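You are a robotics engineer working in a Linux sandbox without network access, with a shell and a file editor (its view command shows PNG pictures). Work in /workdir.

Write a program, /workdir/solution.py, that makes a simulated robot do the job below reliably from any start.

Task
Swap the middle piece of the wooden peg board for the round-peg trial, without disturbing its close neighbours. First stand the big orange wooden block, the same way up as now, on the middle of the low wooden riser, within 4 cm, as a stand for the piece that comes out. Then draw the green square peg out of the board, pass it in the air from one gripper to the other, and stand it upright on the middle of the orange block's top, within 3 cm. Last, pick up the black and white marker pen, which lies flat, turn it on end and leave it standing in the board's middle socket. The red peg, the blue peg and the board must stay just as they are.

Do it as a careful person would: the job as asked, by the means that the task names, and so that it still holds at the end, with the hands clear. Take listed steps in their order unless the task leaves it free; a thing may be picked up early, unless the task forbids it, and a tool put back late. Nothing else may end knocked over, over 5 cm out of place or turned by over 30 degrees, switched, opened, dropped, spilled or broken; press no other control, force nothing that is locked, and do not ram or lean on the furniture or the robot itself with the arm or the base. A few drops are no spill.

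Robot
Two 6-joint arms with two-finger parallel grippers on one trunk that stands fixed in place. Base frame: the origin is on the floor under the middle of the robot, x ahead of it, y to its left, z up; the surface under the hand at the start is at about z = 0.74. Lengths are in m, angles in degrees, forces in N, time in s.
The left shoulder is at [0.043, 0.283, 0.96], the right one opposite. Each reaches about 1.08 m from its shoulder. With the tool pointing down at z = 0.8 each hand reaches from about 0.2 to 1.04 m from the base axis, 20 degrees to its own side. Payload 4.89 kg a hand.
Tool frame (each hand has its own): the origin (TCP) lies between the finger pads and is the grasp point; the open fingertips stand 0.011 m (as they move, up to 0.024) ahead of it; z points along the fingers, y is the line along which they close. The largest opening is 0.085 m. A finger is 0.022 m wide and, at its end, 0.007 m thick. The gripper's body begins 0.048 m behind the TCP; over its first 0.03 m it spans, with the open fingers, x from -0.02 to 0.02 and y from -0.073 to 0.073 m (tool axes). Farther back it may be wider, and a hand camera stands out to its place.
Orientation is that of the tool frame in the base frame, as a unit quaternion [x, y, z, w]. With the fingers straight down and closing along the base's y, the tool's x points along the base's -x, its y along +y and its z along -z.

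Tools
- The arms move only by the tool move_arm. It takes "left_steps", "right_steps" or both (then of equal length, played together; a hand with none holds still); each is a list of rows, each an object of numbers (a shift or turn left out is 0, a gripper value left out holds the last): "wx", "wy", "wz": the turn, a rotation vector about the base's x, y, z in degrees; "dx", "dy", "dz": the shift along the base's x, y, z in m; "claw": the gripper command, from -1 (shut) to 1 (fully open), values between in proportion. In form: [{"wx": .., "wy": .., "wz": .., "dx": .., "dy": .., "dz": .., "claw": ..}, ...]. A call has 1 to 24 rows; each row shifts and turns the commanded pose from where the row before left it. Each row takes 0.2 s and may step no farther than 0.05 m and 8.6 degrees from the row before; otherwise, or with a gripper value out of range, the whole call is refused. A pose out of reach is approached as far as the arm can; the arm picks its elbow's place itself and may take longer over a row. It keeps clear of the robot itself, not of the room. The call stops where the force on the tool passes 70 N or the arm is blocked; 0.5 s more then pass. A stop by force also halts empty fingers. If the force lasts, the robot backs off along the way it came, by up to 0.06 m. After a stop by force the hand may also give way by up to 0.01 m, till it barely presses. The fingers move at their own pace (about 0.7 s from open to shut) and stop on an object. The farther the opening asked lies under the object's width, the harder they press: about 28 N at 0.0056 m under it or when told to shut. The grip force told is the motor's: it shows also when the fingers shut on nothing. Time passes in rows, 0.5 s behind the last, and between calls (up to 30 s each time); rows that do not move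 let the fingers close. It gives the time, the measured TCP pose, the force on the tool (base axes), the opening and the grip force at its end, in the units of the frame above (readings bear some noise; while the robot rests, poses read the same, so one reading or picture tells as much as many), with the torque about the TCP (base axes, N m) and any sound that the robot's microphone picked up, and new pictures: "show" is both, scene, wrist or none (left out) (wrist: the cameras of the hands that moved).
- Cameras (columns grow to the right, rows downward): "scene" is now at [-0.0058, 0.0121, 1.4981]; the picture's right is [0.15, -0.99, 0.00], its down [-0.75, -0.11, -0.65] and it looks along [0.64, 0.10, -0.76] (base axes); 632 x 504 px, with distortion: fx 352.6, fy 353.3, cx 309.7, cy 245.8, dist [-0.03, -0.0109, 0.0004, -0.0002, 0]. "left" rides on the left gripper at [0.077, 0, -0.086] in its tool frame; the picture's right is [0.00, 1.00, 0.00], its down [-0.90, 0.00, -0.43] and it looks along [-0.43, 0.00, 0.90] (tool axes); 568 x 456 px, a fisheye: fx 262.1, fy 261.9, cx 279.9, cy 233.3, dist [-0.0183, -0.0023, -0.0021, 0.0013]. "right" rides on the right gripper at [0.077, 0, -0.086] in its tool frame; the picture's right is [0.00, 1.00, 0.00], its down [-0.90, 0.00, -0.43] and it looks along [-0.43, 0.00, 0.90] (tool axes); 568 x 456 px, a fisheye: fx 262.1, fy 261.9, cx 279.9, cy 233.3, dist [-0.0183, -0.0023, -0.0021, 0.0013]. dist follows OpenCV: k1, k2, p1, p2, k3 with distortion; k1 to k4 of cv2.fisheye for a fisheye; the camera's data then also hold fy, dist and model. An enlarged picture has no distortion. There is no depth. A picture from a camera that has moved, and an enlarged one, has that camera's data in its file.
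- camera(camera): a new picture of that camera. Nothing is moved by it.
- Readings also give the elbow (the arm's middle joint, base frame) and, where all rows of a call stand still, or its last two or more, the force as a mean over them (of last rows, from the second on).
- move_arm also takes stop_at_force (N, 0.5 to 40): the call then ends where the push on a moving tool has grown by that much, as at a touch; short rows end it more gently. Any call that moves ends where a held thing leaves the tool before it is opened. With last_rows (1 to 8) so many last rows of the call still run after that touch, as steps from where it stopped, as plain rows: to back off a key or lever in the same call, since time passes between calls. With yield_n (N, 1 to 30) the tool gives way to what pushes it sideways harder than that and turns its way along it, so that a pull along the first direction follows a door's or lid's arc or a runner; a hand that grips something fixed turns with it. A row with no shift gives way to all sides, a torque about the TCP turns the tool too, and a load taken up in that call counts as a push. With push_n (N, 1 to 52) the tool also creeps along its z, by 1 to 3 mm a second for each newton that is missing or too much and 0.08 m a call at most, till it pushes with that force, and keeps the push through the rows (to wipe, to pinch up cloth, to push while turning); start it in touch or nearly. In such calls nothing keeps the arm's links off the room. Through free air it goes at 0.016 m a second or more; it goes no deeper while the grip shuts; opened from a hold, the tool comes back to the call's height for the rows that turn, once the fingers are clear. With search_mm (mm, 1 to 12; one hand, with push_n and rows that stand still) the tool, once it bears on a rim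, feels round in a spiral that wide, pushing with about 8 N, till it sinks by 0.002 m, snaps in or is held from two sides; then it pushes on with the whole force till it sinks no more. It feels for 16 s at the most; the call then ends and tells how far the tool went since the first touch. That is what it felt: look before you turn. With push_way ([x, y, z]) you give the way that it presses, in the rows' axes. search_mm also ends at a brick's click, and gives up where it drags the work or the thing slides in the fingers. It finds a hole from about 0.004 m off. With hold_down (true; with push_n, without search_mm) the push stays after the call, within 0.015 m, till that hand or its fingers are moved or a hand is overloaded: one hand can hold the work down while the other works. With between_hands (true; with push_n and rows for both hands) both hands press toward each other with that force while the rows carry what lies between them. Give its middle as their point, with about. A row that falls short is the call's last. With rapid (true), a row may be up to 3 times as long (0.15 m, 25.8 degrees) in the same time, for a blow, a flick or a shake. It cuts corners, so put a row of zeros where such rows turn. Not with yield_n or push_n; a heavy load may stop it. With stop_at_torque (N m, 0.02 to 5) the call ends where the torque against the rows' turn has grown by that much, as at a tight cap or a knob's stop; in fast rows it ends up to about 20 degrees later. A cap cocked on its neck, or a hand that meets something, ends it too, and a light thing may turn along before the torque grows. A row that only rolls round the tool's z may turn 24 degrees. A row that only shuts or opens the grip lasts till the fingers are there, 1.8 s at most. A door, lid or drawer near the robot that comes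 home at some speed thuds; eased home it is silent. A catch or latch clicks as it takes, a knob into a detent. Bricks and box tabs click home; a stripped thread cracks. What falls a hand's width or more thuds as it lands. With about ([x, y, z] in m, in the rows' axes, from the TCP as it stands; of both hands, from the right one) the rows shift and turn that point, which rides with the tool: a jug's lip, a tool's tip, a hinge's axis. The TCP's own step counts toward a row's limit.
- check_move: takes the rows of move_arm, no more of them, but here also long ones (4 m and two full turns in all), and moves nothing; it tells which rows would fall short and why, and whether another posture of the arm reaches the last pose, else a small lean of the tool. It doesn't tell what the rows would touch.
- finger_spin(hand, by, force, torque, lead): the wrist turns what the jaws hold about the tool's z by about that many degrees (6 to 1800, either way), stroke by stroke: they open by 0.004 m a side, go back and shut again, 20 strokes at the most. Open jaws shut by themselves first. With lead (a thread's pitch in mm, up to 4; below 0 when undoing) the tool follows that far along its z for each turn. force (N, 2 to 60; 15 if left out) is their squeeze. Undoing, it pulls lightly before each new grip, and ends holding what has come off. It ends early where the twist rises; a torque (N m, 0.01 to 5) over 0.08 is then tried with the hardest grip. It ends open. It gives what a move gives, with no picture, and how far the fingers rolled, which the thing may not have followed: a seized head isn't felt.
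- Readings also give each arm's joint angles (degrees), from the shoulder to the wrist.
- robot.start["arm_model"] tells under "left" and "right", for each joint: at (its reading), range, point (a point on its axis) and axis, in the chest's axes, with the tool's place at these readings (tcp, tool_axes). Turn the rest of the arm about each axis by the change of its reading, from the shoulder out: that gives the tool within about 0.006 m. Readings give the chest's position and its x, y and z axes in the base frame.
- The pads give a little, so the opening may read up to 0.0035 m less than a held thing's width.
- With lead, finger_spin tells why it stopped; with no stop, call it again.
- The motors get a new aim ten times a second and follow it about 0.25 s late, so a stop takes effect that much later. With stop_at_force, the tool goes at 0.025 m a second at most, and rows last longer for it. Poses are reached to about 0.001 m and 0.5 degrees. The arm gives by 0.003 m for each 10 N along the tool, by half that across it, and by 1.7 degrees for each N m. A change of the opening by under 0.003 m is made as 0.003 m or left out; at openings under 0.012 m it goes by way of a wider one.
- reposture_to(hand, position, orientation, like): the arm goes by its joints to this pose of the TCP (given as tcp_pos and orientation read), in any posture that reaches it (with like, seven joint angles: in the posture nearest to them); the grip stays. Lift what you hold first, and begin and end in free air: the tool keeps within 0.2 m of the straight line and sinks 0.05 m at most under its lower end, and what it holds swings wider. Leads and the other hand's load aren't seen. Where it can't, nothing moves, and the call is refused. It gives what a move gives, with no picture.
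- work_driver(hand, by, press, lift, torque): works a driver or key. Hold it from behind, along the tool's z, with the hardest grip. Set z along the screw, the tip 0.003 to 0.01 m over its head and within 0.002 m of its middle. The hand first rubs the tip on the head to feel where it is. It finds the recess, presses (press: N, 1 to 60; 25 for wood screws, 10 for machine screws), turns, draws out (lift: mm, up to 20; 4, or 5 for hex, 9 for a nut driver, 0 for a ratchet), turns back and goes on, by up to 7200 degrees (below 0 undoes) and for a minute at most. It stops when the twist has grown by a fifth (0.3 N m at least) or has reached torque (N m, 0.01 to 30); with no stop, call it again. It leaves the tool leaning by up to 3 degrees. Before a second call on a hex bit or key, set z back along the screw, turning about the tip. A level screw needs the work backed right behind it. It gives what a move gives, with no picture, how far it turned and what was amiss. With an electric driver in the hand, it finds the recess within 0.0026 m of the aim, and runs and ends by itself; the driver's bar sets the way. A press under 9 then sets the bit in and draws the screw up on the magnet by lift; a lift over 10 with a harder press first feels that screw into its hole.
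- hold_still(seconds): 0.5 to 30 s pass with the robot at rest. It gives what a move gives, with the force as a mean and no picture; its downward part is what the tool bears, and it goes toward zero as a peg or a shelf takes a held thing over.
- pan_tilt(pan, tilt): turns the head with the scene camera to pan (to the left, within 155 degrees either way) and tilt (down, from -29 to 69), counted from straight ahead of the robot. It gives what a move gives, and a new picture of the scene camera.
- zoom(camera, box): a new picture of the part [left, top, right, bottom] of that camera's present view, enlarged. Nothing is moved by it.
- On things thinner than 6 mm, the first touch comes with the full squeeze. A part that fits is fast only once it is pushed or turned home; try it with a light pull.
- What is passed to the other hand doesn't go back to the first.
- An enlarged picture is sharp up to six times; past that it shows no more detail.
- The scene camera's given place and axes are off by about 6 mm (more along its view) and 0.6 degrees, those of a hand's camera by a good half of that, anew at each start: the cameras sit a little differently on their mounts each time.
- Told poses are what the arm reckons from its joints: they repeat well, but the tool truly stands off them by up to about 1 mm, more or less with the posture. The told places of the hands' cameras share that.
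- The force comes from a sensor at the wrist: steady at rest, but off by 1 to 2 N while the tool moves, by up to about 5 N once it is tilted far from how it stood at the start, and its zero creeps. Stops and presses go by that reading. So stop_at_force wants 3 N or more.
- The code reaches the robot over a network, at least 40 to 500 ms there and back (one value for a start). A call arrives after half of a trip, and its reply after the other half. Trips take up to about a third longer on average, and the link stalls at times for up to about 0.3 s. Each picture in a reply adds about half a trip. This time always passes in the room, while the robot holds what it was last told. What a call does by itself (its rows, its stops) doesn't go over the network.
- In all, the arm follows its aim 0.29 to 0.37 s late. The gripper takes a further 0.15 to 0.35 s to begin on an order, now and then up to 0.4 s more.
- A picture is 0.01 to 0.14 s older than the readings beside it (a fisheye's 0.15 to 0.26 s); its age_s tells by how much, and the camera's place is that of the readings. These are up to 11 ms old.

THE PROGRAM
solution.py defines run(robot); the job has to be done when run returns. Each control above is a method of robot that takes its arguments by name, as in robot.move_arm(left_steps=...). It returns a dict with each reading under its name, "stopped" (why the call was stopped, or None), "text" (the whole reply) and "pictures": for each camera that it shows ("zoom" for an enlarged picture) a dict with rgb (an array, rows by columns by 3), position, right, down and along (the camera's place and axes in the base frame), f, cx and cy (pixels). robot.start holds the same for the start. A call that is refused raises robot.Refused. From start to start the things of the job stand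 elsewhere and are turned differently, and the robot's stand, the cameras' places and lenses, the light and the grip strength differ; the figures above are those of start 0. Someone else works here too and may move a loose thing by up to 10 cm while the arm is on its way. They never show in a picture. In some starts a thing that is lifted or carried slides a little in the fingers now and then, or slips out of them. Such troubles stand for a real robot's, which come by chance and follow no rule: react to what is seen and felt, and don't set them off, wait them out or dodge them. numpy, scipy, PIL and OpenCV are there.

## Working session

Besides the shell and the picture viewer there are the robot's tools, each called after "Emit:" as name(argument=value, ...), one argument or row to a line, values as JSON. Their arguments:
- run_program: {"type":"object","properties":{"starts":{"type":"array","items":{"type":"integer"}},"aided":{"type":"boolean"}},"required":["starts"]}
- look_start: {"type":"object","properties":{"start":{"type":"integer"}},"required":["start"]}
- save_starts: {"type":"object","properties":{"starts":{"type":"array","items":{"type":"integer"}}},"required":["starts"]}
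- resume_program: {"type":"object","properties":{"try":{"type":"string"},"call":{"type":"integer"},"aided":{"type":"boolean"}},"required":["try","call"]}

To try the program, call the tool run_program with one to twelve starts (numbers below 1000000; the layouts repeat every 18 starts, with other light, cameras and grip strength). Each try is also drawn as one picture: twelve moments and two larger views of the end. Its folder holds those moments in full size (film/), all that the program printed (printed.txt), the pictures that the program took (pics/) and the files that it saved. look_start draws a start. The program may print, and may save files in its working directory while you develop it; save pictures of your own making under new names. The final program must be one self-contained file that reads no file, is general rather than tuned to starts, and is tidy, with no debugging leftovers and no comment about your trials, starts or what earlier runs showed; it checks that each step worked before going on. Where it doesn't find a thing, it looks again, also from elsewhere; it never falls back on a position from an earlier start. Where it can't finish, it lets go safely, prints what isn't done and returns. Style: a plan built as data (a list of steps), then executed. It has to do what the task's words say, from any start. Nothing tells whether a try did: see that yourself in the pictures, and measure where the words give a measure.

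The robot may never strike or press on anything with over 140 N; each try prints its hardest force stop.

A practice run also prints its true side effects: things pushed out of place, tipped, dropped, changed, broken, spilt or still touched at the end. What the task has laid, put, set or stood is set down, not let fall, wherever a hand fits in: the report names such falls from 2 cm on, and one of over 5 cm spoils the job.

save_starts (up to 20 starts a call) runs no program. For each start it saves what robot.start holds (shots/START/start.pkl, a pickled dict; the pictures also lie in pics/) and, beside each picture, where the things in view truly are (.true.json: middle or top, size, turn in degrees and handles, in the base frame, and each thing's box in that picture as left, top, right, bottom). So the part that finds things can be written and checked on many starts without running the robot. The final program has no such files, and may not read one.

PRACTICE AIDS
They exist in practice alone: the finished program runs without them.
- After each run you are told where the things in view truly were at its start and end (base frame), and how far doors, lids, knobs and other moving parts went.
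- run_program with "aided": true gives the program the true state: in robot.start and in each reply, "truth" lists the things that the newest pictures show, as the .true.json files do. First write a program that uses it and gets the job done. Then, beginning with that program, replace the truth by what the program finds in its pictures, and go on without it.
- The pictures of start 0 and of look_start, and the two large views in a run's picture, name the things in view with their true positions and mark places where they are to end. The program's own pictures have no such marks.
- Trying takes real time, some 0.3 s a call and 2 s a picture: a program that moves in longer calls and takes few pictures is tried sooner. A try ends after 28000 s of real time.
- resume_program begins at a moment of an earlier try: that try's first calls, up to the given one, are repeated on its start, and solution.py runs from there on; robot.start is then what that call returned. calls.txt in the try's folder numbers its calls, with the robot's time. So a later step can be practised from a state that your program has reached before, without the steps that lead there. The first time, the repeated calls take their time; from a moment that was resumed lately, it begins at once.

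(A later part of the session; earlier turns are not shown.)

```bash
cd /workdir && cat parts/20_vision.py
```

```text
# ---------------------------------------------------------------- pictures

# How much a pixel looks like a colour, from log(red / green), log(green / blue) and log brightness,
# each taken relative to the wood of the table.
COLOURS = {
    "red": lambda a, b, v: ramp(a - b, 0.45, 0.8) * ramp(a, 0.1, 0.35),
    "green": lambda a, b, v: ramp(-a, 0.32, 0.55) * ramp(b - a, 0.0, 0.3),
    "blue": lambda a, b, v: ramp(-b, 0.58, 0.8) * ramp(-a, 0.2, 0.35),
    "orange": lambda a, b, v: ramp(a, -0.01, 0.12) * ramp(b - a, -0.45, -0.2),
    "pale": lambda a, b, v: ramp(-a - b, 0.15, 0.35) * ramp(a + b, -0.68, -0.55) * ramp(v, -0.3, 0.0),
    "white": lambda a, b, v: ramp(-a - b, 0.1, 0.5) * ramp(v, -0.55, -0.1) * ramp(-np.abs(a + 0.2), -0.35, -0.2),
    "wood": lambda a, b, v: ramp(-np.abs(a), -0.2, -0.12) * ramp(-np.abs(b), -0.25, -0.15) * ramp(v, -0.9, -0.6),
    "black": lambda a, b, v: ramp(-v, 0.25, 0.7) * ramp(-a - b, -0.1, 0.25) * ramp(-np.abs(a + 0.15), -0.45, -0.3),
}
PALM_EDGE = np.array([0.017, 0.0, -0.048, 1.0])     # in the tool frame; a hand's camera sees nothing below it


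@dataclass
class Camera:
    """What has been learnt about one camera: how it sits on its mount, and the table's tone in it."""
    name: str
    mount: np.ndarray = field(default_factory=lambda: np.eye(4))
    wood: np.ndarray = None

    def doubt(self):
        """The likely error of the told place (m) and axes (rad)."""
        return np.repeat([0.006, 0.011] if self.name == "scene" else [0.0035, 0.006], 3)


class View:
    """One picture, with the geometry of its camera."""

    def __init__(self, picture, camera, tool=None):
        self.camera, self.lens, self.tool = camera, picture, tool
        self.told = make_pose(np.c_[picture["right"], picture["down"], picture["along"]], picture["position"])
        self.rgb = cv2.GaussianBlur(picture["rgb"].astype(np.float32), (0, 0), 0.7)
        logs = np.log(self.rgb + 8)
        tones = np.dstack([logs[..., 0] - logs[..., 1], logs[..., 1] - logs[..., 2], logs.mean(2)])
        woody = (np.abs(tones[..., 0] - 0.3) < 0.2) & (np.abs(tones[..., 1] - 0.55) < 0.25) & (tones[..., 2] > 3.8)
        wood = np.median(tones[woody], 0) if woody.any() else np.array([0.27, 0.5, 4.8])
        if camera.wood is None:
            camera.wood = wood
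        self.tones = tones - np.r_[camera.wood[:2], wood[2]].astype(np.float32)
        self.maps = {}

    def pose(self):
        return self.told @ self.camera.mount

    def pixels(self, points):
        """Pixels of points given in the camera's frame, and whether they fall inside the picture."""
        lens = self.lens
        radius = np.maximum(np.hypot(points[..., 0], points[..., 1]), 1e-9)
        if lens.get("model") == "fisheye":
            angle = np.arctan2(radius, points[..., 2])
            spread = angle * np.polyval([*lens["dist"][::-1], 1], angle * angle)
            palm = inverse(self.pose()) @ self.tool @ PALM_EDGE
            seen = (angle < 1.05) & (points[..., 1] < palm[1] / palm[2] * points[..., 2])
        else:
            slope = radius / np.maximum(points[..., 2], 1e-6)
            seen = slope < 1.4
            slope = np.minimum(slope, 1.4)
            spread = slope * np.polyval([*lens.get("dist", (0, 0))[1::-1], 1], slope * slope)
        pixels = points[..., :2] * (spread / radius)[..., None] * [lens["f"], lens.get("fy", lens["f"])]
        pixels += [lens["cx"], lens["cy"]]
        height, width = self.rgb.shape[:2]
        return pixels, seen & (pixels > 1).all(-1) & (pixels < [width - 2, height - 2]).all(-1)

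    def likeness(self, colour):
        if colour not in self.maps:
            self.maps[colour] = COLOURS[colour](*np.moveaxis(self.tones, 2, 0)).astype(np.float32)
        return self.maps[colour]

    def colour_at(self, colour, points):
        """Likeness to a colour at points of the camera's frame, and whether they are in the picture."""
        pixels, seen = self.pixels(points)
        index = np.where(seen[..., None], np.rint(pixels), 0).astype(int)
        return self.likeness(colour)[index[..., 1], index[..., 0]] * seen, seen


def sample(image, pixels):
    """Interpolated image values at an array of pixels."""
    flat = pixels.reshape(len(pixels), -1, 2).astype(np.float32)
    values = cv2.remap(image, flat, None, cv2.INTER_LINEAR, borderMode=cv2.BORDER_REPLICATE)
    return values.reshape(*pixels.shape[:-1], *image.shape[2:])


# ---------------------------------------------------------------- how the things look

class BoxShape:
    """A box with rounded edges; the faces named by their normals have its colour.

    A face that is seen flatter than the gloss mirrors its surroundings instead."""

    def __init__(self, colour, size, centre=(0, 0, 0), rounding=0.0, faces="x+ x- y+ y- z+ z-", footless=False,
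                 gloss=0.25):
        self.colour, self.rounding, self.gloss = colour, rounding, gloss
        half, rows = np.asarray(size) / 2 - rounding, []
        for (first, second, along), one, two in product(((0, 1, 2), (0, 2, 1), (1, 2, 0)), (-1, 1), (-1, 1)):
            painted = ["xyz"[axis] + "-+"[sign > 0] in faces for axis, sign in ((first, one), (second, two))]
            if not any(painted) or (footless and second == 2 and two < 0):
                continue
            count = int(np.clip(half[along] / half.max() * 12, 4, 12))
            for share in np.linspace(-1, 1, 2 * count + 1)[1::2] * 0.92:
                tangent, normal1, normal2 = np.eye(3)[[along, first, second]] * [[1], [one], [two]]
                rows.append((centre + half * (normal1 + normal2 + share * tangent), tangent, normal1, normal2, painted))
        self.points, self.tangents, self.normals1, self.normals2, self.painted = map(np.array, zip(*rows))

    def outline(self, eyes):
        """Points on the edges, their outward directions, and which of them bound the colour, for each eye."""
        rays = unit(self.points - eyes[:, None])
        facing = -np.stack([(rays * self.normals1).sum(2), (rays * self.normals2).sum(2)], 2)
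        shows = (facing > 0) & self.painted
        mirrors = (shows & (facing < self.gloss)).any(2)
        outward = unit(np.cross(self.tangents, rays))
        outward *= np.sign((outward * np.where(shows[..., :1], self.normals2, self.normals1)).sum(2))[..., None]
        return self.points + self.rounding * outward, outward, (shows[..., 0] ^ shows[..., 1]) & ~mirrors


class RodShape:
    """A stretch of a round rod along z; an end is 'free', a 'ring' where the colour changes, or None if hidden."""

    def __init__(self, colour, radius, low, high, ends):
        self.colour, self.radius = colour, radius
        self.ends = [end for end in zip((low, high), (-1, 1), ends) if end[2]]
        count = max(2, round((high - low) / 0.007))
        self.heights = np.linspace(low, high, 2 * count + 1)[1::2]

    def outline(self, eyes):
        near = unit(eyes * [1, 1, 0])[:, None]
        side = np.cross(UP, near)
        bulge = np.minimum(self.radius / np.linalg.norm(eyes[:, :2], axis=1), 0.9)[:, None, None]
        points, outward, bounds = [], [], [np.ones((len(eyes), 2 * len(self.heights)), bool)]
        for sign in (-1, 1):
            radial = sign * np.sqrt(1 - bulge ** 2) * side + bulge * near
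            points.append(self.radius * radial + self.heights[:, None] * UP)
            outward.append(np.broadcast_to(radial, points[-1].shape))
        angles = np.radians([-40, -14, 14, 40])[:, None]
        radial = np.cos(angles) * near + np.sin(angles) * side
        for height, sign, kind in self.ends:
            points.append((self.radius - 0.001 * (kind == "free")) * radial + height * UP)
            rays = unit(points[-1] - eyes[:, None])
            across = unit(np.cross(np.cross(UP, radial), rays))
            outward.append(across * np.sign(sign * across[..., 2:]))
            bounds.append((kind == "ring") | (sign * rays[..., 2] > -0.1))
        return np.concatenate(points, 1), np.concatenate(outward, 1), np.concatenate(bounds, 1)


def seated_peg(colour, x, top):
    """The part of a peg that shows above the board."""
    height = SIZE["peg"][2] - SOCKET_DEPTH
    return BoxShape(colour, (*SIZE["peg"][:2], height), (x, 0, top - height / 2), 0.0015, footless=True)


@dataclass
class Look:
    """The coloured shapes of a thing, points in and beside it with their colours, and how to search for it."""
    shapes: list
    probes: list
    step: float
    length: float
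    symmetry: int       # degrees of turn about z after which it looks the same

    def yaw_step(self):
        return 2.4 * self.step / self.length


PEG_TOP = SIZE["board"][2] / 2 + SIZE["peg"][2] - SOCKET_DEPTH
BUTT = RodShape("black", 0.0085, -0.0675, -0.059, ("free", "ring"))
BARREL = RodShape("white", 0.0085, -0.059, 0.0185, ("ring", "ring"))
CAP = RodShape("black", 0.009, 0.0185, 0.0675, ("ring", "free"))
LOOKS = {
    "block": Look([BoxShape("orange", SIZE["block"], rounding=0.001, faces="y+ y- z+ z-", gloss=0)],
                  [("orange", (0, 0, 0.03))]
                  + [("orange", (x, y, 0.04)) for x, y in product((-0.045, 0.045), (-0.018, 0.018))],
                  0.007, 0.135, 180),
    "riser": Look([BoxShape("pale", SIZE["riser"], faces="z+")],
                  [("pale", (x, y, SIZE["riser"][2] / 2)) for x, y in product((0, -0.22, 0.22), (0, -0.1, 0.1))],
                  0.014, 0.487, 180),
    "board": Look([seated_peg("red", -PEG_PITCH, PEG_TOP), seated_peg("blue", PEG_PITCH, PEG_TOP)],
                  [("red", (-PEG_PITCH, 0, PEG_TOP - 0.015)), ("blue", (PEG_PITCH, 0, PEG_TOP - 0.015))],
                  0.006, 0.17, 360),
    "peg": Look([BoxShape("green", SIZE["peg"], rounding=0.0015)],
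                [("green", (0, 0, z)) for z in (0.0, 0.03, -0.03)], 0.005, 0.085, 90),
    "seated peg": Look([seated_peg("green", 0, SIZE["peg"][2] / 2)],
                       [("green", (0, 0, z)) for z in (0.02, 0.038, 0.0)], 0.005, 0.085, 90),
    "pen": Look([BUTT, BARREL, CAP],
                [("white", (0, 0, 0)), ("white", (0, 0, -0.045)), ("black", (0, 0, 0.032)), ("black", (0, 0, 0.056))]
                + [("wood", (0, y, z)) for y, z in product((-0.02, 0.02), (-0.03, 0.04))],
                0.004, 0.135, 360),
    "pen on its butt": Look([RodShape("white", 0.0085, -0.04, 0.0185, (None, "ring")), CAP], [], 0.004, 0.135, 360),
    "pen on its cap": Look([BUTT, BARREL, RodShape("black", 0.009, 0.0185, 0.04, ("ring", None))],
                           [], 0.004, 0.135, 360),
}


# ---------------------------------------------------------------- fitting a thing to pictures

def outline_score(look, poses, view, reach):
    """For each pose: how well the colours end at the outline, probed this far (m) to both sides of it."""
    to_camera = inverse(view.pose()) @ poses
    eyes = inverse(to_camera)[:, :3, 3]
    reach = np.maximum(reach, 1.3 * np.linalg.norm(eyes, axis=1) / view.lens["f"])[:, None, None]
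    total, count = 0, 0
    for shape in look.shapes:
        points, outward, bounds = shape.outline(eyes)
        inside, _ = view.colour_at(shape.colour, apply(to_camera, points - reach * outward))
        outside, seen = view.colour_at(shape.colour, apply(to_camera, points + reach * outward))
        total = total + (inside * (1 - outside) * seen * bounds).sum(1)
        count = count + bounds.sum(1)
    return total / np.maximum(count, 1)


def probe_score(probes, poses, view):
    to_camera = inverse(view.pose()) @ poses
    likeness = [view.colour_at(colour, to_camera[:, :3] @ [*point, 1])[0] for colour, point in probes]
    return np.mean(ramp(np.array(likeness), 0, 0.6), 0)


def nudged(pose, axes, changes):
    """Poses that differ from one by rows of three shifts and a rotation vector, along the given axes."""
    changes = np.atleast_2d(changes)
    poses = np.tile(pose, (len(changes), 1, 1))
    poses[:, :3, 3] += changes[:, :3] @ axes.T
    poses[:, :3, :3] = Rotation.from_rotvec(changes[:, 3:] @ axes.T).as_matrix() @ pose[:3, :3]
    return poses


def climb(look, pose, views, axes, spread, doubt):
    """Random search round a pose, closing in, for the best outline."""
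    random = np.random.default_rng(0)
    for scale in (1.0, 0.6, 0.35, 0.2):
        poses = nudged(pose, axes, np.vstack([np.zeros(6), random.normal(size=(220, 6)) * spread * scale]))
        scores = np.mean([outline_score(look, poses, view, look.step * max(scale, 0.4)) for view in views], 0)
        pose = poses[np.argmax(scores - doubt(poses))]
    return pose


@dataclass
class Edges:
    """Outline points of a thing, and the edges in one picture that they belong to."""
    view: View
    points: np.ndarray
    pixels: np.ndarray
    normals: np.ndarray
    weights: np.ndarray
    whole: int          # how many outline points were looked for, in the picture or out of it

    def misses(self, pose, mount=None):
        """Signed distances in pixels from the outline at a pose to the edges."""
        camera = self.view.told @ (self.view.camera.mount if mount is None else mount)
        return ((self.view.pixels(apply(inverse(camera) @ pose, self.points))[0] - self.pixels) * self.normals).sum(1)

    def grain(self, pose):
        """How many pixels an outline may miss by and still be right."""
        return max(0.7, 0.0004 * self.view.lens["f"] / np.linalg.norm(self.view.told[:3, 3] - pose[:3, 3]))


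def find_edges(look, pose, view, reach):
    """Look across the outline, up to the reach (m), for the sharpest step out of each shape's colour."""
    to_camera = inverse(view.pose()) @ pose
    eye = inverse(to_camera)[None, :3, 3]
    span = max(2.5, reach * view.lens["f"] / np.linalg.norm(eye))
    offsets = np.arange(-np.ceil(span) - 3, np.ceil(span) + 3.5, 0.5)
    found, whole = [(np.zeros((0, 3)), np.zeros((0, 2)), np.zeros((0, 2)), np.zeros(0))], 0
    for shape in look.shapes:
        points, outward, bounds = (part[0] for part in shape.outline(eye))
        whole += bounds.sum()
        pixels, seen = view.pixels(apply(to_camera, points))
        normals = unit(view.pixels(apply(to_camera, points + 1e-4 * outward))[0] - pixels)
        keep = bounds & seen
        if not keep.any():
            continue
        points, pixels, normals = points[keep], pixels[keep], normals[keep]
        sideways = normals[:, None, None, ::-1] * [1, -1] * np.array([-1.5, 0, 1.5])[:, None]
        comb = pixels[:, None, None] + offsets[:, None, None] * normals[:, None, None] + sideways
        rgb, like = sample(view.rgb, comb).mean(2), sample(view.likeness(shape.colour), comb).mean(2)
        change = rgb[:, 7:-5] - rgb[:, 5:-7]
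        grey = change.mean(2)
        step = np.sqrt(grey ** 2 + 9 * ((change - grey[..., None]) ** 2).sum(2))
        leaves = np.clip(like[:, :-12] * (1.15 - like[:, 12:]), 0, 1)
        merit = step * leaves * np.exp(-0.5 * (offsets[6:-6] / span) ** 2)
        rows, peak = np.arange(len(points)), merit.argmax(1)
        for _ in range(3):
            around = np.clip(peak[:, None] + [-1, 0, 1], 0, step.shape[1] - 1)
            peak = around[rows, step[rows[:, None], around].argmax(1)]
        before, at, after = step[rows[:, None], np.clip(peak[:, None] + [-1, 0, 1], 0, step.shape[1] - 1)].T
        fine = np.clip(0.5 * (after - before) / np.maximum(2 * at - before - after, 1e-6), -0.5, 0.5)
        distance = offsets[6:-6][peak] + 0.5 * fine
        weights = ramp(at, 1.5, 5) * ramp(leaves[rows, peak], 0.1, 0.4)
        found.append((points, pixels + distance[:, None] * normals, normals, weights))
    return Edges(view, *map(np.concatenate, zip(*found)), whole)


def least_misses(misses, size, weights, limits=(6.0, 4.0, 2.5, 1.5, 1.5)):
    """Robust Gauss-Newton over unknowns that are scaled to be of size one beforehand."""
    values = np.zeros(size)
    for limit in limits:
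        now = misses(values)
        slopes = np.array([(misses(values + 1e-3 * row) - now) / 1e-3 for row in np.eye(size)])
        trust = weights / (1 + (now / limit) ** 2) ** 2
        values -= np.linalg.solve(slopes * trust @ slopes.T + np.eye(size), slopes @ (trust * now) + values)
    return values


@dataclass
class Fit:
    pose: np.ndarray
    match: float        # the share of the outline that lies on edges
    edges: list
    merit: float = 0.0


def align(look, pose, views, axes, freedom):
    """Pull the outline onto the edges; freedom tells how far the pose may go along and about the axes."""
    start, now = pose, pose
    for reach in (0.6 * look.step, 0.3 * look.step, 0.2 * look.step):
        edges = [find_edges(look, now, view, reach) for view in views]
        grains = [e.grain(now) for e in edges]

        def misses(values):
            moved = nudged(start, axes, values * freedom)[0]
            return np.concatenate([e.misses(moved) / grain for e, grain in zip(edges, grains)])

        values = least_misses(misses, 6, np.concatenate([e.weights for e in edges]))
        now = nudged(start, axes, values * freedom)[0]
    on_edge = np.concatenate([e.weights for e in edges]) * (np.abs(misses(values)) < 2)
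    return Fit(now, on_edge.sum() / max(sum(e.whole for e in edges), 1), edges)


RESTING = np.array([0.02, 0.02, 0.0005, 0.002, 0.002, 0.3])
UNSURE_HEIGHT = np.array([0.02, 0.02, 0.006, 0.01, 0.01, 0.3])
IN_FINGERS = np.array([0.012, 0.001, 0.012, 0.01, 0.2, 0.01])
LEANING = np.array([0.01, 0.01, 0.002, 0.2, 0.2, 0.001])
PROPPED = np.array([0.01, 0.01, 0.001, 0.1, 0.1, 0.2])
SLANTS = {"peg": range(15, 85, 8), "pen": (*range(50, 85, 6), *range(100, 135, 6))}     # of a rod that is propped up


def no_doubt(poses):
    return np.zeros(len(poses))


def best_fit(look, poses, views, axes, spread, freedom, doubt=no_doubt):
    """Refine the most promising of many poses, and keep the best; doubt tells what counts against a pose."""
    scores = np.mean([outline_score(look, poses, view, look.step) for view in views], 0) - doubt(poses)
    chosen = []
    for pose in poses[np.argsort(-scores)[:400]]:
        if len(chosen) < 4 and all(np.abs(pose[:3, 3] - other[:3, 3]).max() > 1.6 * look.step
                                   or np.abs(pose[:3, :3] - other[:3, :3]).max() > 0.2 for other in chosen):
            chosen.append(pose)
    fits = [align(look, climb(look, pose, views, axes, spread, doubt), views, axes, freedom) for pose in chosen]
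    for fit in fits:
        score = np.mean([outline_score(look, fit.pose[None], view, 0.4 * look.step) for view in views])
        fit.merit = fit.match + score - 2 * doubt(fit.pose[None])[0]
    return max(fits, key=lambda fit: fit.merit)


def candidates(look, view, posture, places):
    """Scores and poses for a thing in the given posture at the places, turned in any way about the vertical."""
    poses = np.tile(posture, (len(places), 1, 1))
    poses[:, :3, 3] = places
    if not any(look.probes[0][1][:2]):
        poses = poses[probe_score(look.probes[:1], poses, view) > 0.4]
    period = look.symmetry if posture[2, 2] > 0.999 else 360
    for rotation in Rotation.from_euler("z", np.arange(0, np.radians(period), look.yaw_step())).as_matrix():
        poses[:, :3, :3] = rotation @ posture[:3, :3]
        scores = probe_score(look.probes, poses, view)
        order = np.argsort(-scores)[:min(400, (scores > 0.6).sum())]
        yield scores[order], poses[order]


def search(look, view, seats, freedom=RESTING, doubt=no_doubt):
    """The best fit of a thing at any of the seats, which are pairs of a posture and places; None if there is none."""
    scores, poses = map(np.concatenate, zip(*(found for seat in seats for found in candidates(look, view, *seat))))
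    poses = poses[np.argsort(doubt(poses) - scores)[:5000]]
    spread = np.r_[look.step, look.step, 0, 0, 0, look.yaw_step()] * 0.8
    return best_fit(look, poses, [view], np.eye(3), spread, freedom, doubt) if len(poses) else None


def search_propped(name, view, places, support, outline):
    """The best fit of a rod that stands on the places at a slant, with its upper half resting on a support."""
    size, balls = size_of(name), box_balls(size_of(name), 0.008)

    def doubt(poses):
        whole = placed(poses, balls)
        upper = np.where(whole[..., 2:3] > poses[:, None, 2:3, 3], whole, whole + [0, 0, 1, 0])
        apart, sunk = box_gap(upper, support, outline), -box_gap(whole, support, outline)
        return 0.05 + 0.4 * (ramp(apart, 0.004, 0.014) + ramp(sunk, 0.001, 0.008))

    seats, away = [], beside(places, support, outline)
    for posture in (turn("y", slant) for slant in SLANTS[name]):
        height = half_height(posture, size)
        if height < outline[2] + size[0] / 2:
            seats.append((posture, places[(away > 0) & (away < size[2] / 2 * posture[0, 2] + size[0])] + height * UP))
    return search(LOOKS[name], view, seats, PROPPED, doubt)


def track(look, pose, views, spread, freedom=RESTING):
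    """The best fit of a resting thing within about the spread (m) of where it is thought to be."""
    steps = np.r_[spread, spread, min(spread, freedom[2]), 0, 0, 5 * spread]
    return best_fit(look, pose[None], views, np.eye(3), steps, freedom)


def fit_in_fingers(look, tool, inside, views):
    """The best fit of a held thing, which may have slid along the pads or turned between them."""
    def doubt(poses):
        change = inverse(tool) @ poses @ inverse(inside)
        return 0.05 * np.hypot(np.linalg.norm(change[:, :3, 3], axis=1) / 0.012, change[:, 0, 2] / 0.12)

    slides, turns = np.arange(-0.036, 0.037, 0.004), np.radians(np.arange(-36, 37, 4))
    changes = np.array([(x, 0, z, 0, angle, 0) for x, z, angle in product(slides, slides, turns)])
    poses = nudged(tool, tool[:3, :3], changes) @ inside
    return best_fit(look, poses, views, tool[:3, :3], np.array([0.003, 0, 0.003, 0, 0.04, 0]), IN_FINGERS, doubt)


def fit_in_socket(standing, views):
    """The best fit of the pen in its socket, either end down; it may lean, and its foot has some play."""
    def doubt(poses):
        return 1.0 * (np.abs(poses[:, 2, 2]) < np.cos(np.radians(52)))

    foot = shift(*standing[:3, 3]) @ shift(z=-SIZE["pen"][2] / 2)
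    play, leans = np.arange(-0.009, 0.01, 0.0045), np.radians(np.arange(-44, 45, 4))
    changes = np.array([(x, y, 0.009 * np.sin(np.hypot(a, b)), a, b, 0)
                        for x, y, a, b in product(play, play, leans, leans)
                        if np.hypot(a, b) < 0.87 and max(abs(x + 0.03 * b), abs(y - 0.03 * a)) < 0.012])
    poses = nudged(foot, np.eye(3), changes) @ inverse(foot) @ standing
    spread = np.array([0.002, 0.002, 0.001, 0.03, 0.03, 0])
    fits = [best_fit(LOOKS[look], poses @ turn("x", flip), views, np.eye(3), spread, LEANING, doubt)
            for look, flip in (("pen on its butt", 0), ("pen on its cap", 180))]
    return max(fits, key=lambda fit: fit.merit)


def streaks(view, block):
    """The wood's grain on the block's z face, and whether that face is in plain sight."""
    along, across = np.meshgrid(np.arange(-128, 129), np.arange(-50, 51))
    points = np.dstack([0.0005 * along, 0.0005 * across, np.full(along.shape, SIZE["block"][2] / 2)])
    to_camera = inverse(view.pose()) @ block
    pixels, seen = view.pixels(apply(to_camera, points))
    light = sample(view.tones[..., 2], pixels)
    fine, coarse = (cv2.GaussianBlur(light, (0, 0), 16, sigmaY=width) for width in (1, 4))
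    facing = unit(inverse(to_camera)[:3, 3] - points[0, 0])[2]
    plain = facing > 0.3 and np.mean(seen & (sample(view.likeness("orange"), pixels) > 0.3)) > 0.85
    return np.clip(fine - coarse, -0.012, 0.012)[4:-4], plain


def same_streaks(one, other):
    """How alike two grains are, from 0 to 1, with either end to the left."""
    return max(cv2.matchTemplate(one, other[4:-4][::way, ::way].copy(), cv2.TM_CCOEFF_NORMED).max() for way in (1, -1))


def calibrate(board, fits):
    """Adjust the board's pose and the mounts of all cameras that saw it, together; returns the pose.

    Each arm stands a little off its told pose, so each camera may see the board a little shifted."""
    board = upright(board, TABLE_Z + SIZE["board"][2] / 2)
    edges = [e for fit in fits for e in fit.edges]
    cameras = {e.view.camera.name: e.view.camera for e in edges}

    def unpack(values):
        pose = nudged(board, np.eye(3), values[:6] * RESTING)[0]
        return pose, {name: (shift(*nine[6:] * 0.001) @ pose, twist(nine[:6] * camera.doubt()))
                      for (name, camera), nine in zip(cameras.items(), values[6:].reshape(-1, 9))}

    def misses(values):
        seen = unpack(values)[1]
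        return np.concatenate([e.misses(*seen[e.view.camera.name]) / e.grain(board) for e in edges])

    weights = 0.25 * np.concatenate([e.weights for e in edges])
    pose, seen = unpack(least_misses(misses, 6 + 9 * len(cameras), weights, (30, 12, 6, 3, 2, 1.5)))
    for name, camera in cameras.items():
        camera.mount = seen[name][1]
    return pose
```

```bash
cd /workdir && cat parts/30_motion.py parts/35_seeing.py
```

```text
# ---------------------------------------------------------------- moving the arms

WIDE = 0.085
CLEARANCE = 0.03        # how high a hand and its load pass over what is below them
PACE = {"block": 0.005, "peg": 0.02, "pen": 0.02, None: 0.04}      # the length of a row, by what is carried
HAZARDS = {"red": 0.2, "blue": 0.2, "riser": 0.04}     # what a load is kept away from, and how much so
REST = {"left": tool_pose((0.45, 0.58, 1.10)), "right": tool_pose((0.39, -0.50, 1.10))}


def calls_along(path, pace, gentle=True):
    """Split a path into move_arm calls: lists of poses one row apart, each call eased in and out."""
    moves = np.linalg.norm(np.diff(path[:, :3, 3], axis=0), axis=1)
    turns = Rotation.from_matrix(path[1:, :3, :3] @ np.swapaxes(path[:-1, :3, :3], 1, 2)).as_rotvec()
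    effort = np.r_[0, np.cumsum(np.maximum(moves / pace, np.linalg.norm(turns, axis=1) / min(0.12, 4 * pace)) + 1e-9)]
    calls = int(np.ceil(effort[-1] / 20))
    count = int(np.ceil(effort[-1] / calls))
    speeds = np.r_[0.3, 0.7, np.ones(count - 1), 0.7, 0.3] if gentle and count > 1 else np.ones(count)
    for call in range(calls):
        marks = (call + np.cumsum(speeds) / speeds.sum()) * effort[-1] / calls
        index = np.clip(np.searchsorted(effort, marks) - 1, 0, len(moves) - 1)
        share = ((marks - effort[index]) / (effort[index + 1] - effort[index]))[:, None]
        poses = path[index].copy()
        poses[:, :3, 3] += share * (path[index + 1, :3, 3] - path[index, :3, 3])
        poses[:, :3, :3] = Rotation.from_rotvec(share * turns[index]).as_matrix() @ poses[:, :3, :3]
        yield poses


def rows_through(start, poses):
    rows = []
    for last, pose in zip([start, *poses], poses):
        spin = Rotation.from_matrix(pose[:3, :3] @ last[:3, :3].T).as_rotvec(degrees=True)
        rows.append(dict(zip(("dx", "dy", "dz", "wx", "wy", "wz"), map(float, np.r_[pose[:3, 3] - last[:3, 3], spin]))))
    return rows


class Body:
    """The robot, with what is known of the things around it and in its hands."""

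    def __init__(self, robot):
        self.robot = robot
        self.reading = dict(robot.start)
        self.arms = {hand: Arm(hand, robot.start) for hand in HANDS}
        self.at = {}        # name -> pose of a thing that stands or lies somewhere
        self.held = {}      # hand -> (name, pose of the thing in the tool frame)
        self.lost = {}      # name -> pose in which a thing slipped out of the fingers
        self.walls = []     # (pose, size) of the rooms that the arms keep out of
        self.moved = False  # whether an arm may still be settling

    def call(self, control, **arguments):
        try:
            reply = getattr(self.robot, control)(**arguments)
        except self.robot.Refused as refusal:
            raise Trouble(f"{control} was refused: {refusal}") from None
        self.reading.update(reply)
        return reply

    def tcp(self, hand):
        rotation = Rotation.from_quat(self.reading[hand + "_orientation"]).as_matrix()
        return make_pose(rotation, self.reading[hand + "_tcp_pos"])

    def opening(self, hand):
        return self.reading[hand + "_gripper_width"]

    def holder(self, name):
        return next((hand for hand, (held, _) in self.held.items() if held == name), None)

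    def where(self, name):
        hand = self.holder(name)
        return self.tcp(hand) @ self.held[hand][1] if hand else self.at[name]

    def room_around(self, points):
        """How far points are from the nearest thing, seen from above."""
        return np.min([beside(points, pose, size_of(name)) for name, pose in self.at.items()], 0)

    def load(self, hand):
        """Balls over what a hand holds, in its tool frame."""
        name, inside = self.held[hand]
        return placed(inside[None], box_balls(size_of(name)))[0]

    def arm_balls(self, hand, tcp):
        """Balls over a whole arm with its gripper, at the given tool pose."""
        gripper = placed(tcp[None], hand_balls(self.opening(hand)))
        return np.concatenate([*self.arms[hand].link_balls(tcp[None]), gripper], 1)

    def space(self, hand, opening=None, touching=(), alone=False):
        """The room of one arm. The things in touching are no obstacles; if alone, the other arm will have made way."""
        other = OTHER[hand]
        boxes = [(pose, size_of(name)) for name, pose in self.at.items() if name not in touching]
        other_arm = self.arm_balls(other, REST[other] if alone else self.tcp(other))
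        if other in self.held and not alone:
            other_arm = np.hstack([other_arm, placed(self.tcp(other)[None], self.load(other))])
        space = Space(self.arms[hand], self.opening(hand) if opening is None else opening, boxes, self.walls, other_arm)
        if hand in self.held and self.held[hand][0] not in touching:
            space.load = self.load(hand)
            space.hazards = [(weight, self.at[name], size_of(name)) for name, weight in HAZARDS.items()]
        return space

    def settle(self):
        if self.moved:
            self.moved = False
            self.call("hold_still", seconds=0.5)
            self.check_hold()

    def check_hold(self, earlier=()):
        """Notice a lost load; earlier tells where a moving hand was a moment ago."""
        for hand, (name, inside) in list(self.held.items()):
            if self.opening(hand) < size_of(name).min() * 0.6:
                del self.held[hand]
                self.lost[name] = dict(earlier).get(hand, self.tcp(hand)) @ inside
                raise Trouble(f"the {name} slipped out of the {hand} hand")

    def move(self, hand, rows, **options):
        self.moved = True
        return self.call("move_arm", **{hand + "_steps": rows}, **options)["stopped"]

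    def follow(self, hand, path, pace, guard=None):
        """Play a path; returns True if a block, or a touch harder than the guard (N), ended it."""
        options = {"stop_at_force": guard} if guard else {}
        for poses in calls_along(path, pace, gentle=not guard):
            stopped = self.move(hand, rows_through(self.tcp(hand), poses), **options)
            earlier = poses[max(self.progress(hand, poses) - 4, 0)]
            if stopped or gap(self.tcp(hand), poses[-1])[0] > 0.004:
                self.call("hold_still", seconds=0.5)
            self.check_hold({hand: earlier})
            if stopped:
                return True
            distance, angle = gap(self.tcp(hand), poses[-1])
            if distance > 0.005 or angle > 2.5:
                raise Trouble(f"the {hand} arm fell short of its path")
        return False

    def progress(self, hand, poses):
        """The index of the pose that the tool is nearest to."""
        return int(np.argmin(np.linalg.norm((poses - self.tcp(hand))[:, :3] * [0.1, 0.1, 0.1, 1], axis=(1, 2))))

    def slide(self, hand, goal, pace=0.015, guard=None):
        """Move the tool straight to a pose; returns True if it felt the touch that it was guarded for."""
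        stopped = self.follow(hand, straight(self.tcp(hand), goal), pace, guard)
        if stopped and not guard:
            raise Trouble(f"the {hand} arm was stopped")
        return stopped

    def travel(self, hand, path, pace=None):
        """Follow a route. If something unseen is in the way, back off and keep clear of that spot from then on."""
        if self.follow(hand, path, pace or PACE[self.held[hand][0] if hand in self.held else None]):
            self.walls.append((shift(*self.tcp(hand)[:3, 3]), np.array([0.02, 0.02, 0.2])))
            back = path[:self.progress(hand, path) + 1][:-14:-1]
            self.follow(hand, np.array([self.tcp(hand), *back]), 0.015)
            raise Trouble(f"the {hand} arm met something in its way")

    def in_reach(self, hand, path):
        samples = path[np.linspace(0, len(path) - 1, min(len(path), 25)).astype(int)[1:]]
        rows = rows_through(self.tcp(hand), samples)
        return "would fall short" not in self.call("check_move", **{hand + "_steps": rows})["text"]

    def route(self, hand, goal):
        """A free path for the tool to a pose; the other arm makes way if it has to."""
        for path in islice(self.space(hand).routes(self.tcp(hand), goal, CLEARANCE), 12):
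            if self.in_reach(hand, path):
                return path
        other = OTHER[hand]
        if goal is REST[hand] or other in self.held or gap(self.tcp(other), REST[other])[0] < 0.02:
            raise Trouble(f"the {hand} arm has no free route")
        self.go(other, REST[other])
        return self.route(hand, goal)

    def go(self, hand, goal):
        distance, angle = gap(self.tcp(hand), goal)
        if distance > 0.003 or angle > 1:
            self.travel(hand, self.route(hand, goal))

    def rest(self, hands=HANDS):
        """Take the empty hands out of the way and out of the scene camera's view."""
        for hand in sorted(hands, key=lambda hand: -self.tcp(hand)[2, 3]):
            if hand not in self.held:
                self.go(hand, REST[hand])

    def set_fingers(self, hand, opening):
        self.move(hand, [{"claw": float(np.clip(2 * opening / WIDE - 1, -1, 1))}])

    def grasp(self, hand, name):
        """Shut the fingers on a thing; True if they stop at its width."""
        self.set_fingers(hand, 0)
        self.settle()
        if abs(self.opening(hand) - size_of(name).min() + 0.001) > 0.0045:
            return False
        inside = inverse(self.tcp(hand)) @ self.where(name)
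        inside[1, 3] = 0.0
        self.held[hand] = (name, inside)
        self.at.pop(name, None)
        return True

    def release(self, hand, opening):
        name, inside = self.held.pop(hand)
        if not self.holder(name):
            self.at[name] = self.tcp(hand) @ inside
        self.set_fingers(hand, opening)


# ---------------------------------------------------------------- finding the things

TABLE = ((0.2, -0.6), (1.15, 0.85))
HEAD_POSES = ((10, 50), (40, 55), (-25, 50), (10, 68))
LOOKOUTS = (("left", (0.45, 0.35, 1.08)), ("right", (0.45, -0.15, 1.08)),
            ("left", (0.75, 0.3, 1.08)), ("right", (0.75, -0.15, 1.12)))
LYING = turn("y", 90)
POSTURES = {"peg": (np.eye(4), LYING), "pen": (LYING,)}
AFTER_A_FALL = {"block": (turn("x", 90), LYING), "pen": (np.eye(4), turn("x", 180))}      # further postures
SUPPORTS = {"block": ("riser",), "peg": ("riser", "board", "block"), "pen": ("riser", "board")}
GOOD_MATCH = {"block": 0.62, "riser": 0.55, "board": 0.55, "peg": 0.55, "pen": 0.55}
CLEAR_MATCH = 0.78


def on_top(support, support_name, name):
    """The pose of a thing that stands on the middle of another's top."""
    return make_pose(position=support[:3, 3] + UP * (size_of(support_name)[2] + size_of(name)[2]) / 2)


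def in_socket(board, name, place=0):
    """The pose of a peg or the pen that stands in one of the board's sockets."""
    return board @ shift(place * PEG_PITCH, 0, (SIZE["board"][2] + size_of(name)[2]) / 2 - SOCKET_DEPTH)


def nearest_twin(name, pose, last):
    """Of the poses in which a thing looks the same, the likeliest after the one it last had."""
    if name == "peg" and lean(pose) > 45:     # a peg that topples leaves its foot behind
        behind = last @ [0, 0, -0.25, 1]
        if pose[:2, 2] @ (pose[:2, 3] - behind[:2]) < 0:
            pose = pose @ turn("x", 180)
    spins_unseen = name == "pen" and abs(pose[2, 2]) > 0.5
    twins = [pose @ turn("z", angle) for angle in range(0, 360, 1 if spins_unseen else LOOKS[name].symmetry)]
    if name == "block":
        twins += [twin @ turn("x", 180) for twin in twins]
    return min(twins, key=lambda twin: gap(twin, last)[1])


class Observer(Body):
    """The robot with its cameras."""

    def __init__(self, robot):
        super().__init__(robot)
        self.cameras = {name: Camera(name) for name in ("scene", *HANDS)}
        self.head, self.overview = None, None
        self.table = None       # a picture of the table with the arms out of the way
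        self.top_grain = None   # of the block, as it stood at first

    def view(self, hand):
        self.settle()
        return View(self.call("camera", camera=hand)["pictures"][hand], self.cameras[hand], self.tcp(hand))

    def scene(self, head=HEAD_POSES[0]):
        self.settle()
        picture = self.call("pan_tilt", pan=head[0], tilt=head[1])["pictures"]["scene"]
        self.head, self.overview = head, View(picture, self.cameras["scene"])
        return self.overview

    def close_up(self, pose, half):
        """A list with an enlarged scene picture of what is within half (m) of a pose; empty if out of view."""
        self.settle()
        point = (inverse(self.overview.pose()) @ pose)[:3, 3]
        centre, seen = self.overview.pixels(point)
        if not seen:
            if self.head == HEAD_POSES[0]:
                return []
            self.scene()
            return self.close_up(pose, half)
        reach = half * self.overview.lens["f"] / point[2] * np.array([1.2, 1.0])
        box = np.clip([centre - reach, centre + reach], 0, self.overview.rgb.shape[1::-1]).astype(int)
        picture = self.call("zoom", camera="scene", box=box.ravel().tolist())["pictures"]["zoom"]
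        return [View(picture, self.cameras["scene"])]

    def outlooks(self):
        """Pictures of the table, from one place after another."""
        for head in HEAD_POSES:
            yield self.scene(head)
        for hand, position in LOOKOUTS:
            if hand not in self.held:
                self.go(hand, tool_pose(position))
                view = self.view(hand)
                self.rest([hand])
                yield view

    def bareness(self, spots):
        """For each spot, the share of the surroundings that shows as bare table."""
        patches = (spots * [1, 1, 0] + TABLE_Z * UP)[:, None] + grid(0.01, (-0.08, -0.08), (0.081, 0.081))
        return self.table.colour_at("wood", apply(inverse(self.table.pose()), patches))[0].mean(1)

    def fence_off(self):
        """Keep the arms from reaching out past the table's right edge, where other equipment stands."""
        view, sides = self.scene(HEAD_POSES[2]), np.arange(0, -1, -0.01)
        points = np.array([[(x, y, TABLE_Z) for x in np.arange(0.45, 0.75, 0.02)] for y in sides])
        wood = view.colour_at("wood", apply(inverse(view.pose()), points))[0].mean(1)
        edge = sides[wood > 0.5].min(initial=-0.3)
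        self.walls.append((shift(1.02, edge - 0.56, 1.0), np.array([1.0, 1.0, 2.0])))

    def seats(self, name, region, eye):
        """The ways in which a thing may rest in a region, in sight of an eye: (look, posture, places of its middle)."""
        look, size = LOOKS[name], size_of(name)
        places = grid(look.step, *region) + TABLE_Z * UP
        for support in SUPPORTS.get(name, ()):
            if support in self.at:
                pose, outline = self.at[support], size_of(support)
                top = pose[2, 3] + outline[2] / 2
                away = beside(places, pose, outline)
                sighted = places + (eye - places) * (top - places[:, 2:]) / (eye[2] - places[:, 2:])
                hidden = (beside(sighted, pose, outline) < 1e-3) & (support == "riser")
                places[away < 1e-3, 2] = top
                places = places[(away < 1e-3) | ((away > size.min() / 2 - look.step) & ~hidden)]
        postures = POSTURES.get(name, (np.eye(4),)) + AFTER_A_FALL.get(name, ()) * (name in self.lost)
        for posture, level in product(postures, np.unique(places[:, 2])):
            yield look, posture, places[places[:, 2] == level] + UP * half_height(posture, size)
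        if name == "peg":
            socket = in_socket(self.at["board"], name)[:3, 3]
            yield LOOKS["seated peg"], np.eye(4), socket + grid(0.005, (-0.01, -0.01), (0.011, 0.011))

    def propped(self, name, view, region):
        """Fits of a fallen thing that leans on the side of another, with its low end on the table or the riser."""
        for support in SUPPORTS[name]:
            pose, outline = self.at[support], size_of(support)
            places = grid(LOOKS[name].step, *region) + (pose[2, 3] - outline[2] / 2) * UP
            yield search_propped(name, view, places, pose, outline)

    def note(self, name, pose):
        self.at[name] = nearest_twin(name, pose, self.at.get(name, self.lost.get(name, pose)))
        if name == "board":
            self.at.update(red=in_socket(pose, "red", -1), blue=in_socket(pose, "blue", 1))

    def in_board(self, name):
        """Whether a thing has one end in the middle socket."""
        ends = apply(self.at[name], np.outer((-0.5, 0.5), UP) * size_of(name))
        return np.linalg.norm(ends - self.at["board"][:3, 3] + 0.009 * UP, axis=1).min() < 0.025

    def on_riser(self, name):
        return beside(self.at[name][None, :3, 3], self.at["riser"], SIZE["riser"])[0] < 1e-3

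    def socket_free(self):
        return "peg" not in self.at or not self.in_board("peg")

    def sighting(self, name, view, region, freedom):
        """The best fit of a resting thing in one picture, or None if there is no good one."""
        seats = self.seats(name, region, view.pose()[:3, 3])
        fits = [search(look, view, [seat], freedom) for look, *seat in seats]
        if name == "block" and name in self.at:     # where a picture leaves doubt, it has stayed where it was
            last = levelled(self.at[name])
            last[2, 3] = TABLE_Z + SIZE["riser"][2] * self.on_riser(name) + half_height(last, SIZE[name])
            fits.append(track(LOOKS[name], last, [view], 0.002))
            fits[-1].merit += 0.1
        if name == "pen" and self.socket_free():
            fits.append(fit_in_socket(in_socket(self.at["board"], name), [view]))
        if name in SLANTS and name in self.lost and not any(fit.match > 0.9 for fit in fits if fit):
            fits.extend(self.propped(name, view, region))
        fits = [fit for fit in fits if fit and fit.merit > fit.match >= GOOD_MATCH[name]]
        return max(fits, key=lambda fit: fit.merit, default=None)

    def spot(self, name, views, region, freedom=RESTING):
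        """Search pictures for a resting thing in a region until one shows it clearly; True if it is there."""
        fits = []
        for view in views:
            fit = self.sighting(name, view, region, freedom)
            if fit and view is self.overview:
                for closer in self.close_up(fit.pose, 0.07 + 0.7 * size_of(name).max()):
                    fit = self.sighting(name, closer, region, freedom)
            if fit:
                fits.append(fit)
                if fit.match >= CLEAR_MATCH:
                    break
        if fits:
            self.note(name, max(fits, key=lambda fit: fit.merit).pose)
        return bool(fits)

    def spot_again(self, name, views, reach=0.14):
        middle = self.at[name][:2, 3]
        return self.spot(name, views, (middle - reach, middle + reach))

    def find(self, name, freedom=RESTING):
        """Search the whole table for a thing."""
        if not self.spot(name, self.outlooks(), TABLE, freedom):
            raise Trouble(f"the {name} is nowhere to be seen")

    def shows(self, name, views):
        """Whether a thing shows where it was set down; its pose is refined if so."""
        if not views:
            return False
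        fit = (fit_in_socket(in_socket(self.at["board"], name), views) if name == "pen"
               else track(LOOKS[name], self.at[name], views, 0.003))
        if fit.match > 0.45:
            self.note(name, fit.pose)
        return fit.match > 0.45

    def still_there(self, name, hand):
        """Whether a thing is where the open fingers of a hand are about to come down on it."""
        pose = self.at[name]
        look = LOOKS["seated peg" if name == "peg" and self.in_board(name) else name]
        fit = track(look, pose, [self.view(hand)], 0.002)
        across = (fit.pose - pose)[:3, 3] @ self.tcp(hand)[:3, 1]
        return fit.match > 0.4 and abs(across) < 0.004 and gap(pose, nearest_twin(name, fit.pose, pose))[1] < 8

    def tell_top(self):
        """Learn the grain of the block's top or, once it is known, tell the top from the base by it."""
        for view in self.close_up(self.at["block"], 0.1):
            fit = track(LOOKS["block"], self.at["block"], [view], 0.002)
            shown = fit.pose @ turn("x", 180 * ((inverse(fit.pose) @ view.pose())[2, 3] < 0))
            grain, plain = streaks(view, shown)
            if self.top_grain is None:
                self.top_grain = grain
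            elif same_streaks(self.top_grain, grain) > 0.45:
                self.at["block"] = shown
            elif plain and fit.match > CLEAR_MATCH:
                self.at["block"] = shown @ turn("x", 180)

    def block_below(self, hand):
        """Whether a hand's camera sees the block, where it was, below the peg that it holds."""
        fit = track(LOOKS["block"], self.at["block"], [self.view(hand)], 0.002)
        return fit.match > 0.4 and gap(fit.pose, self.at["block"])[0] < 0.008

    def check_grip(self, hand, witnesses=()):
        """See how a held thing lies in the fingers; returns how far (m) it has slid."""
        name, inside = self.held[hand]
        views = [self.view(camera) for camera in (hand, *witnesses)] + self.close_up(self.where(name), 0.12)
        tool = self.tcp(hand)
        fit = fit_in_fingers(LOOKS[name], tool, inside, views)
        if fit.match < 0.25:
            return 0.0
        now = inverse(tool) @ fit.pose
        self.held[hand] = (name, now)
        return np.linalg.norm(inverse(now)[:3, 3] - inverse(inside)[:3, 3])
```

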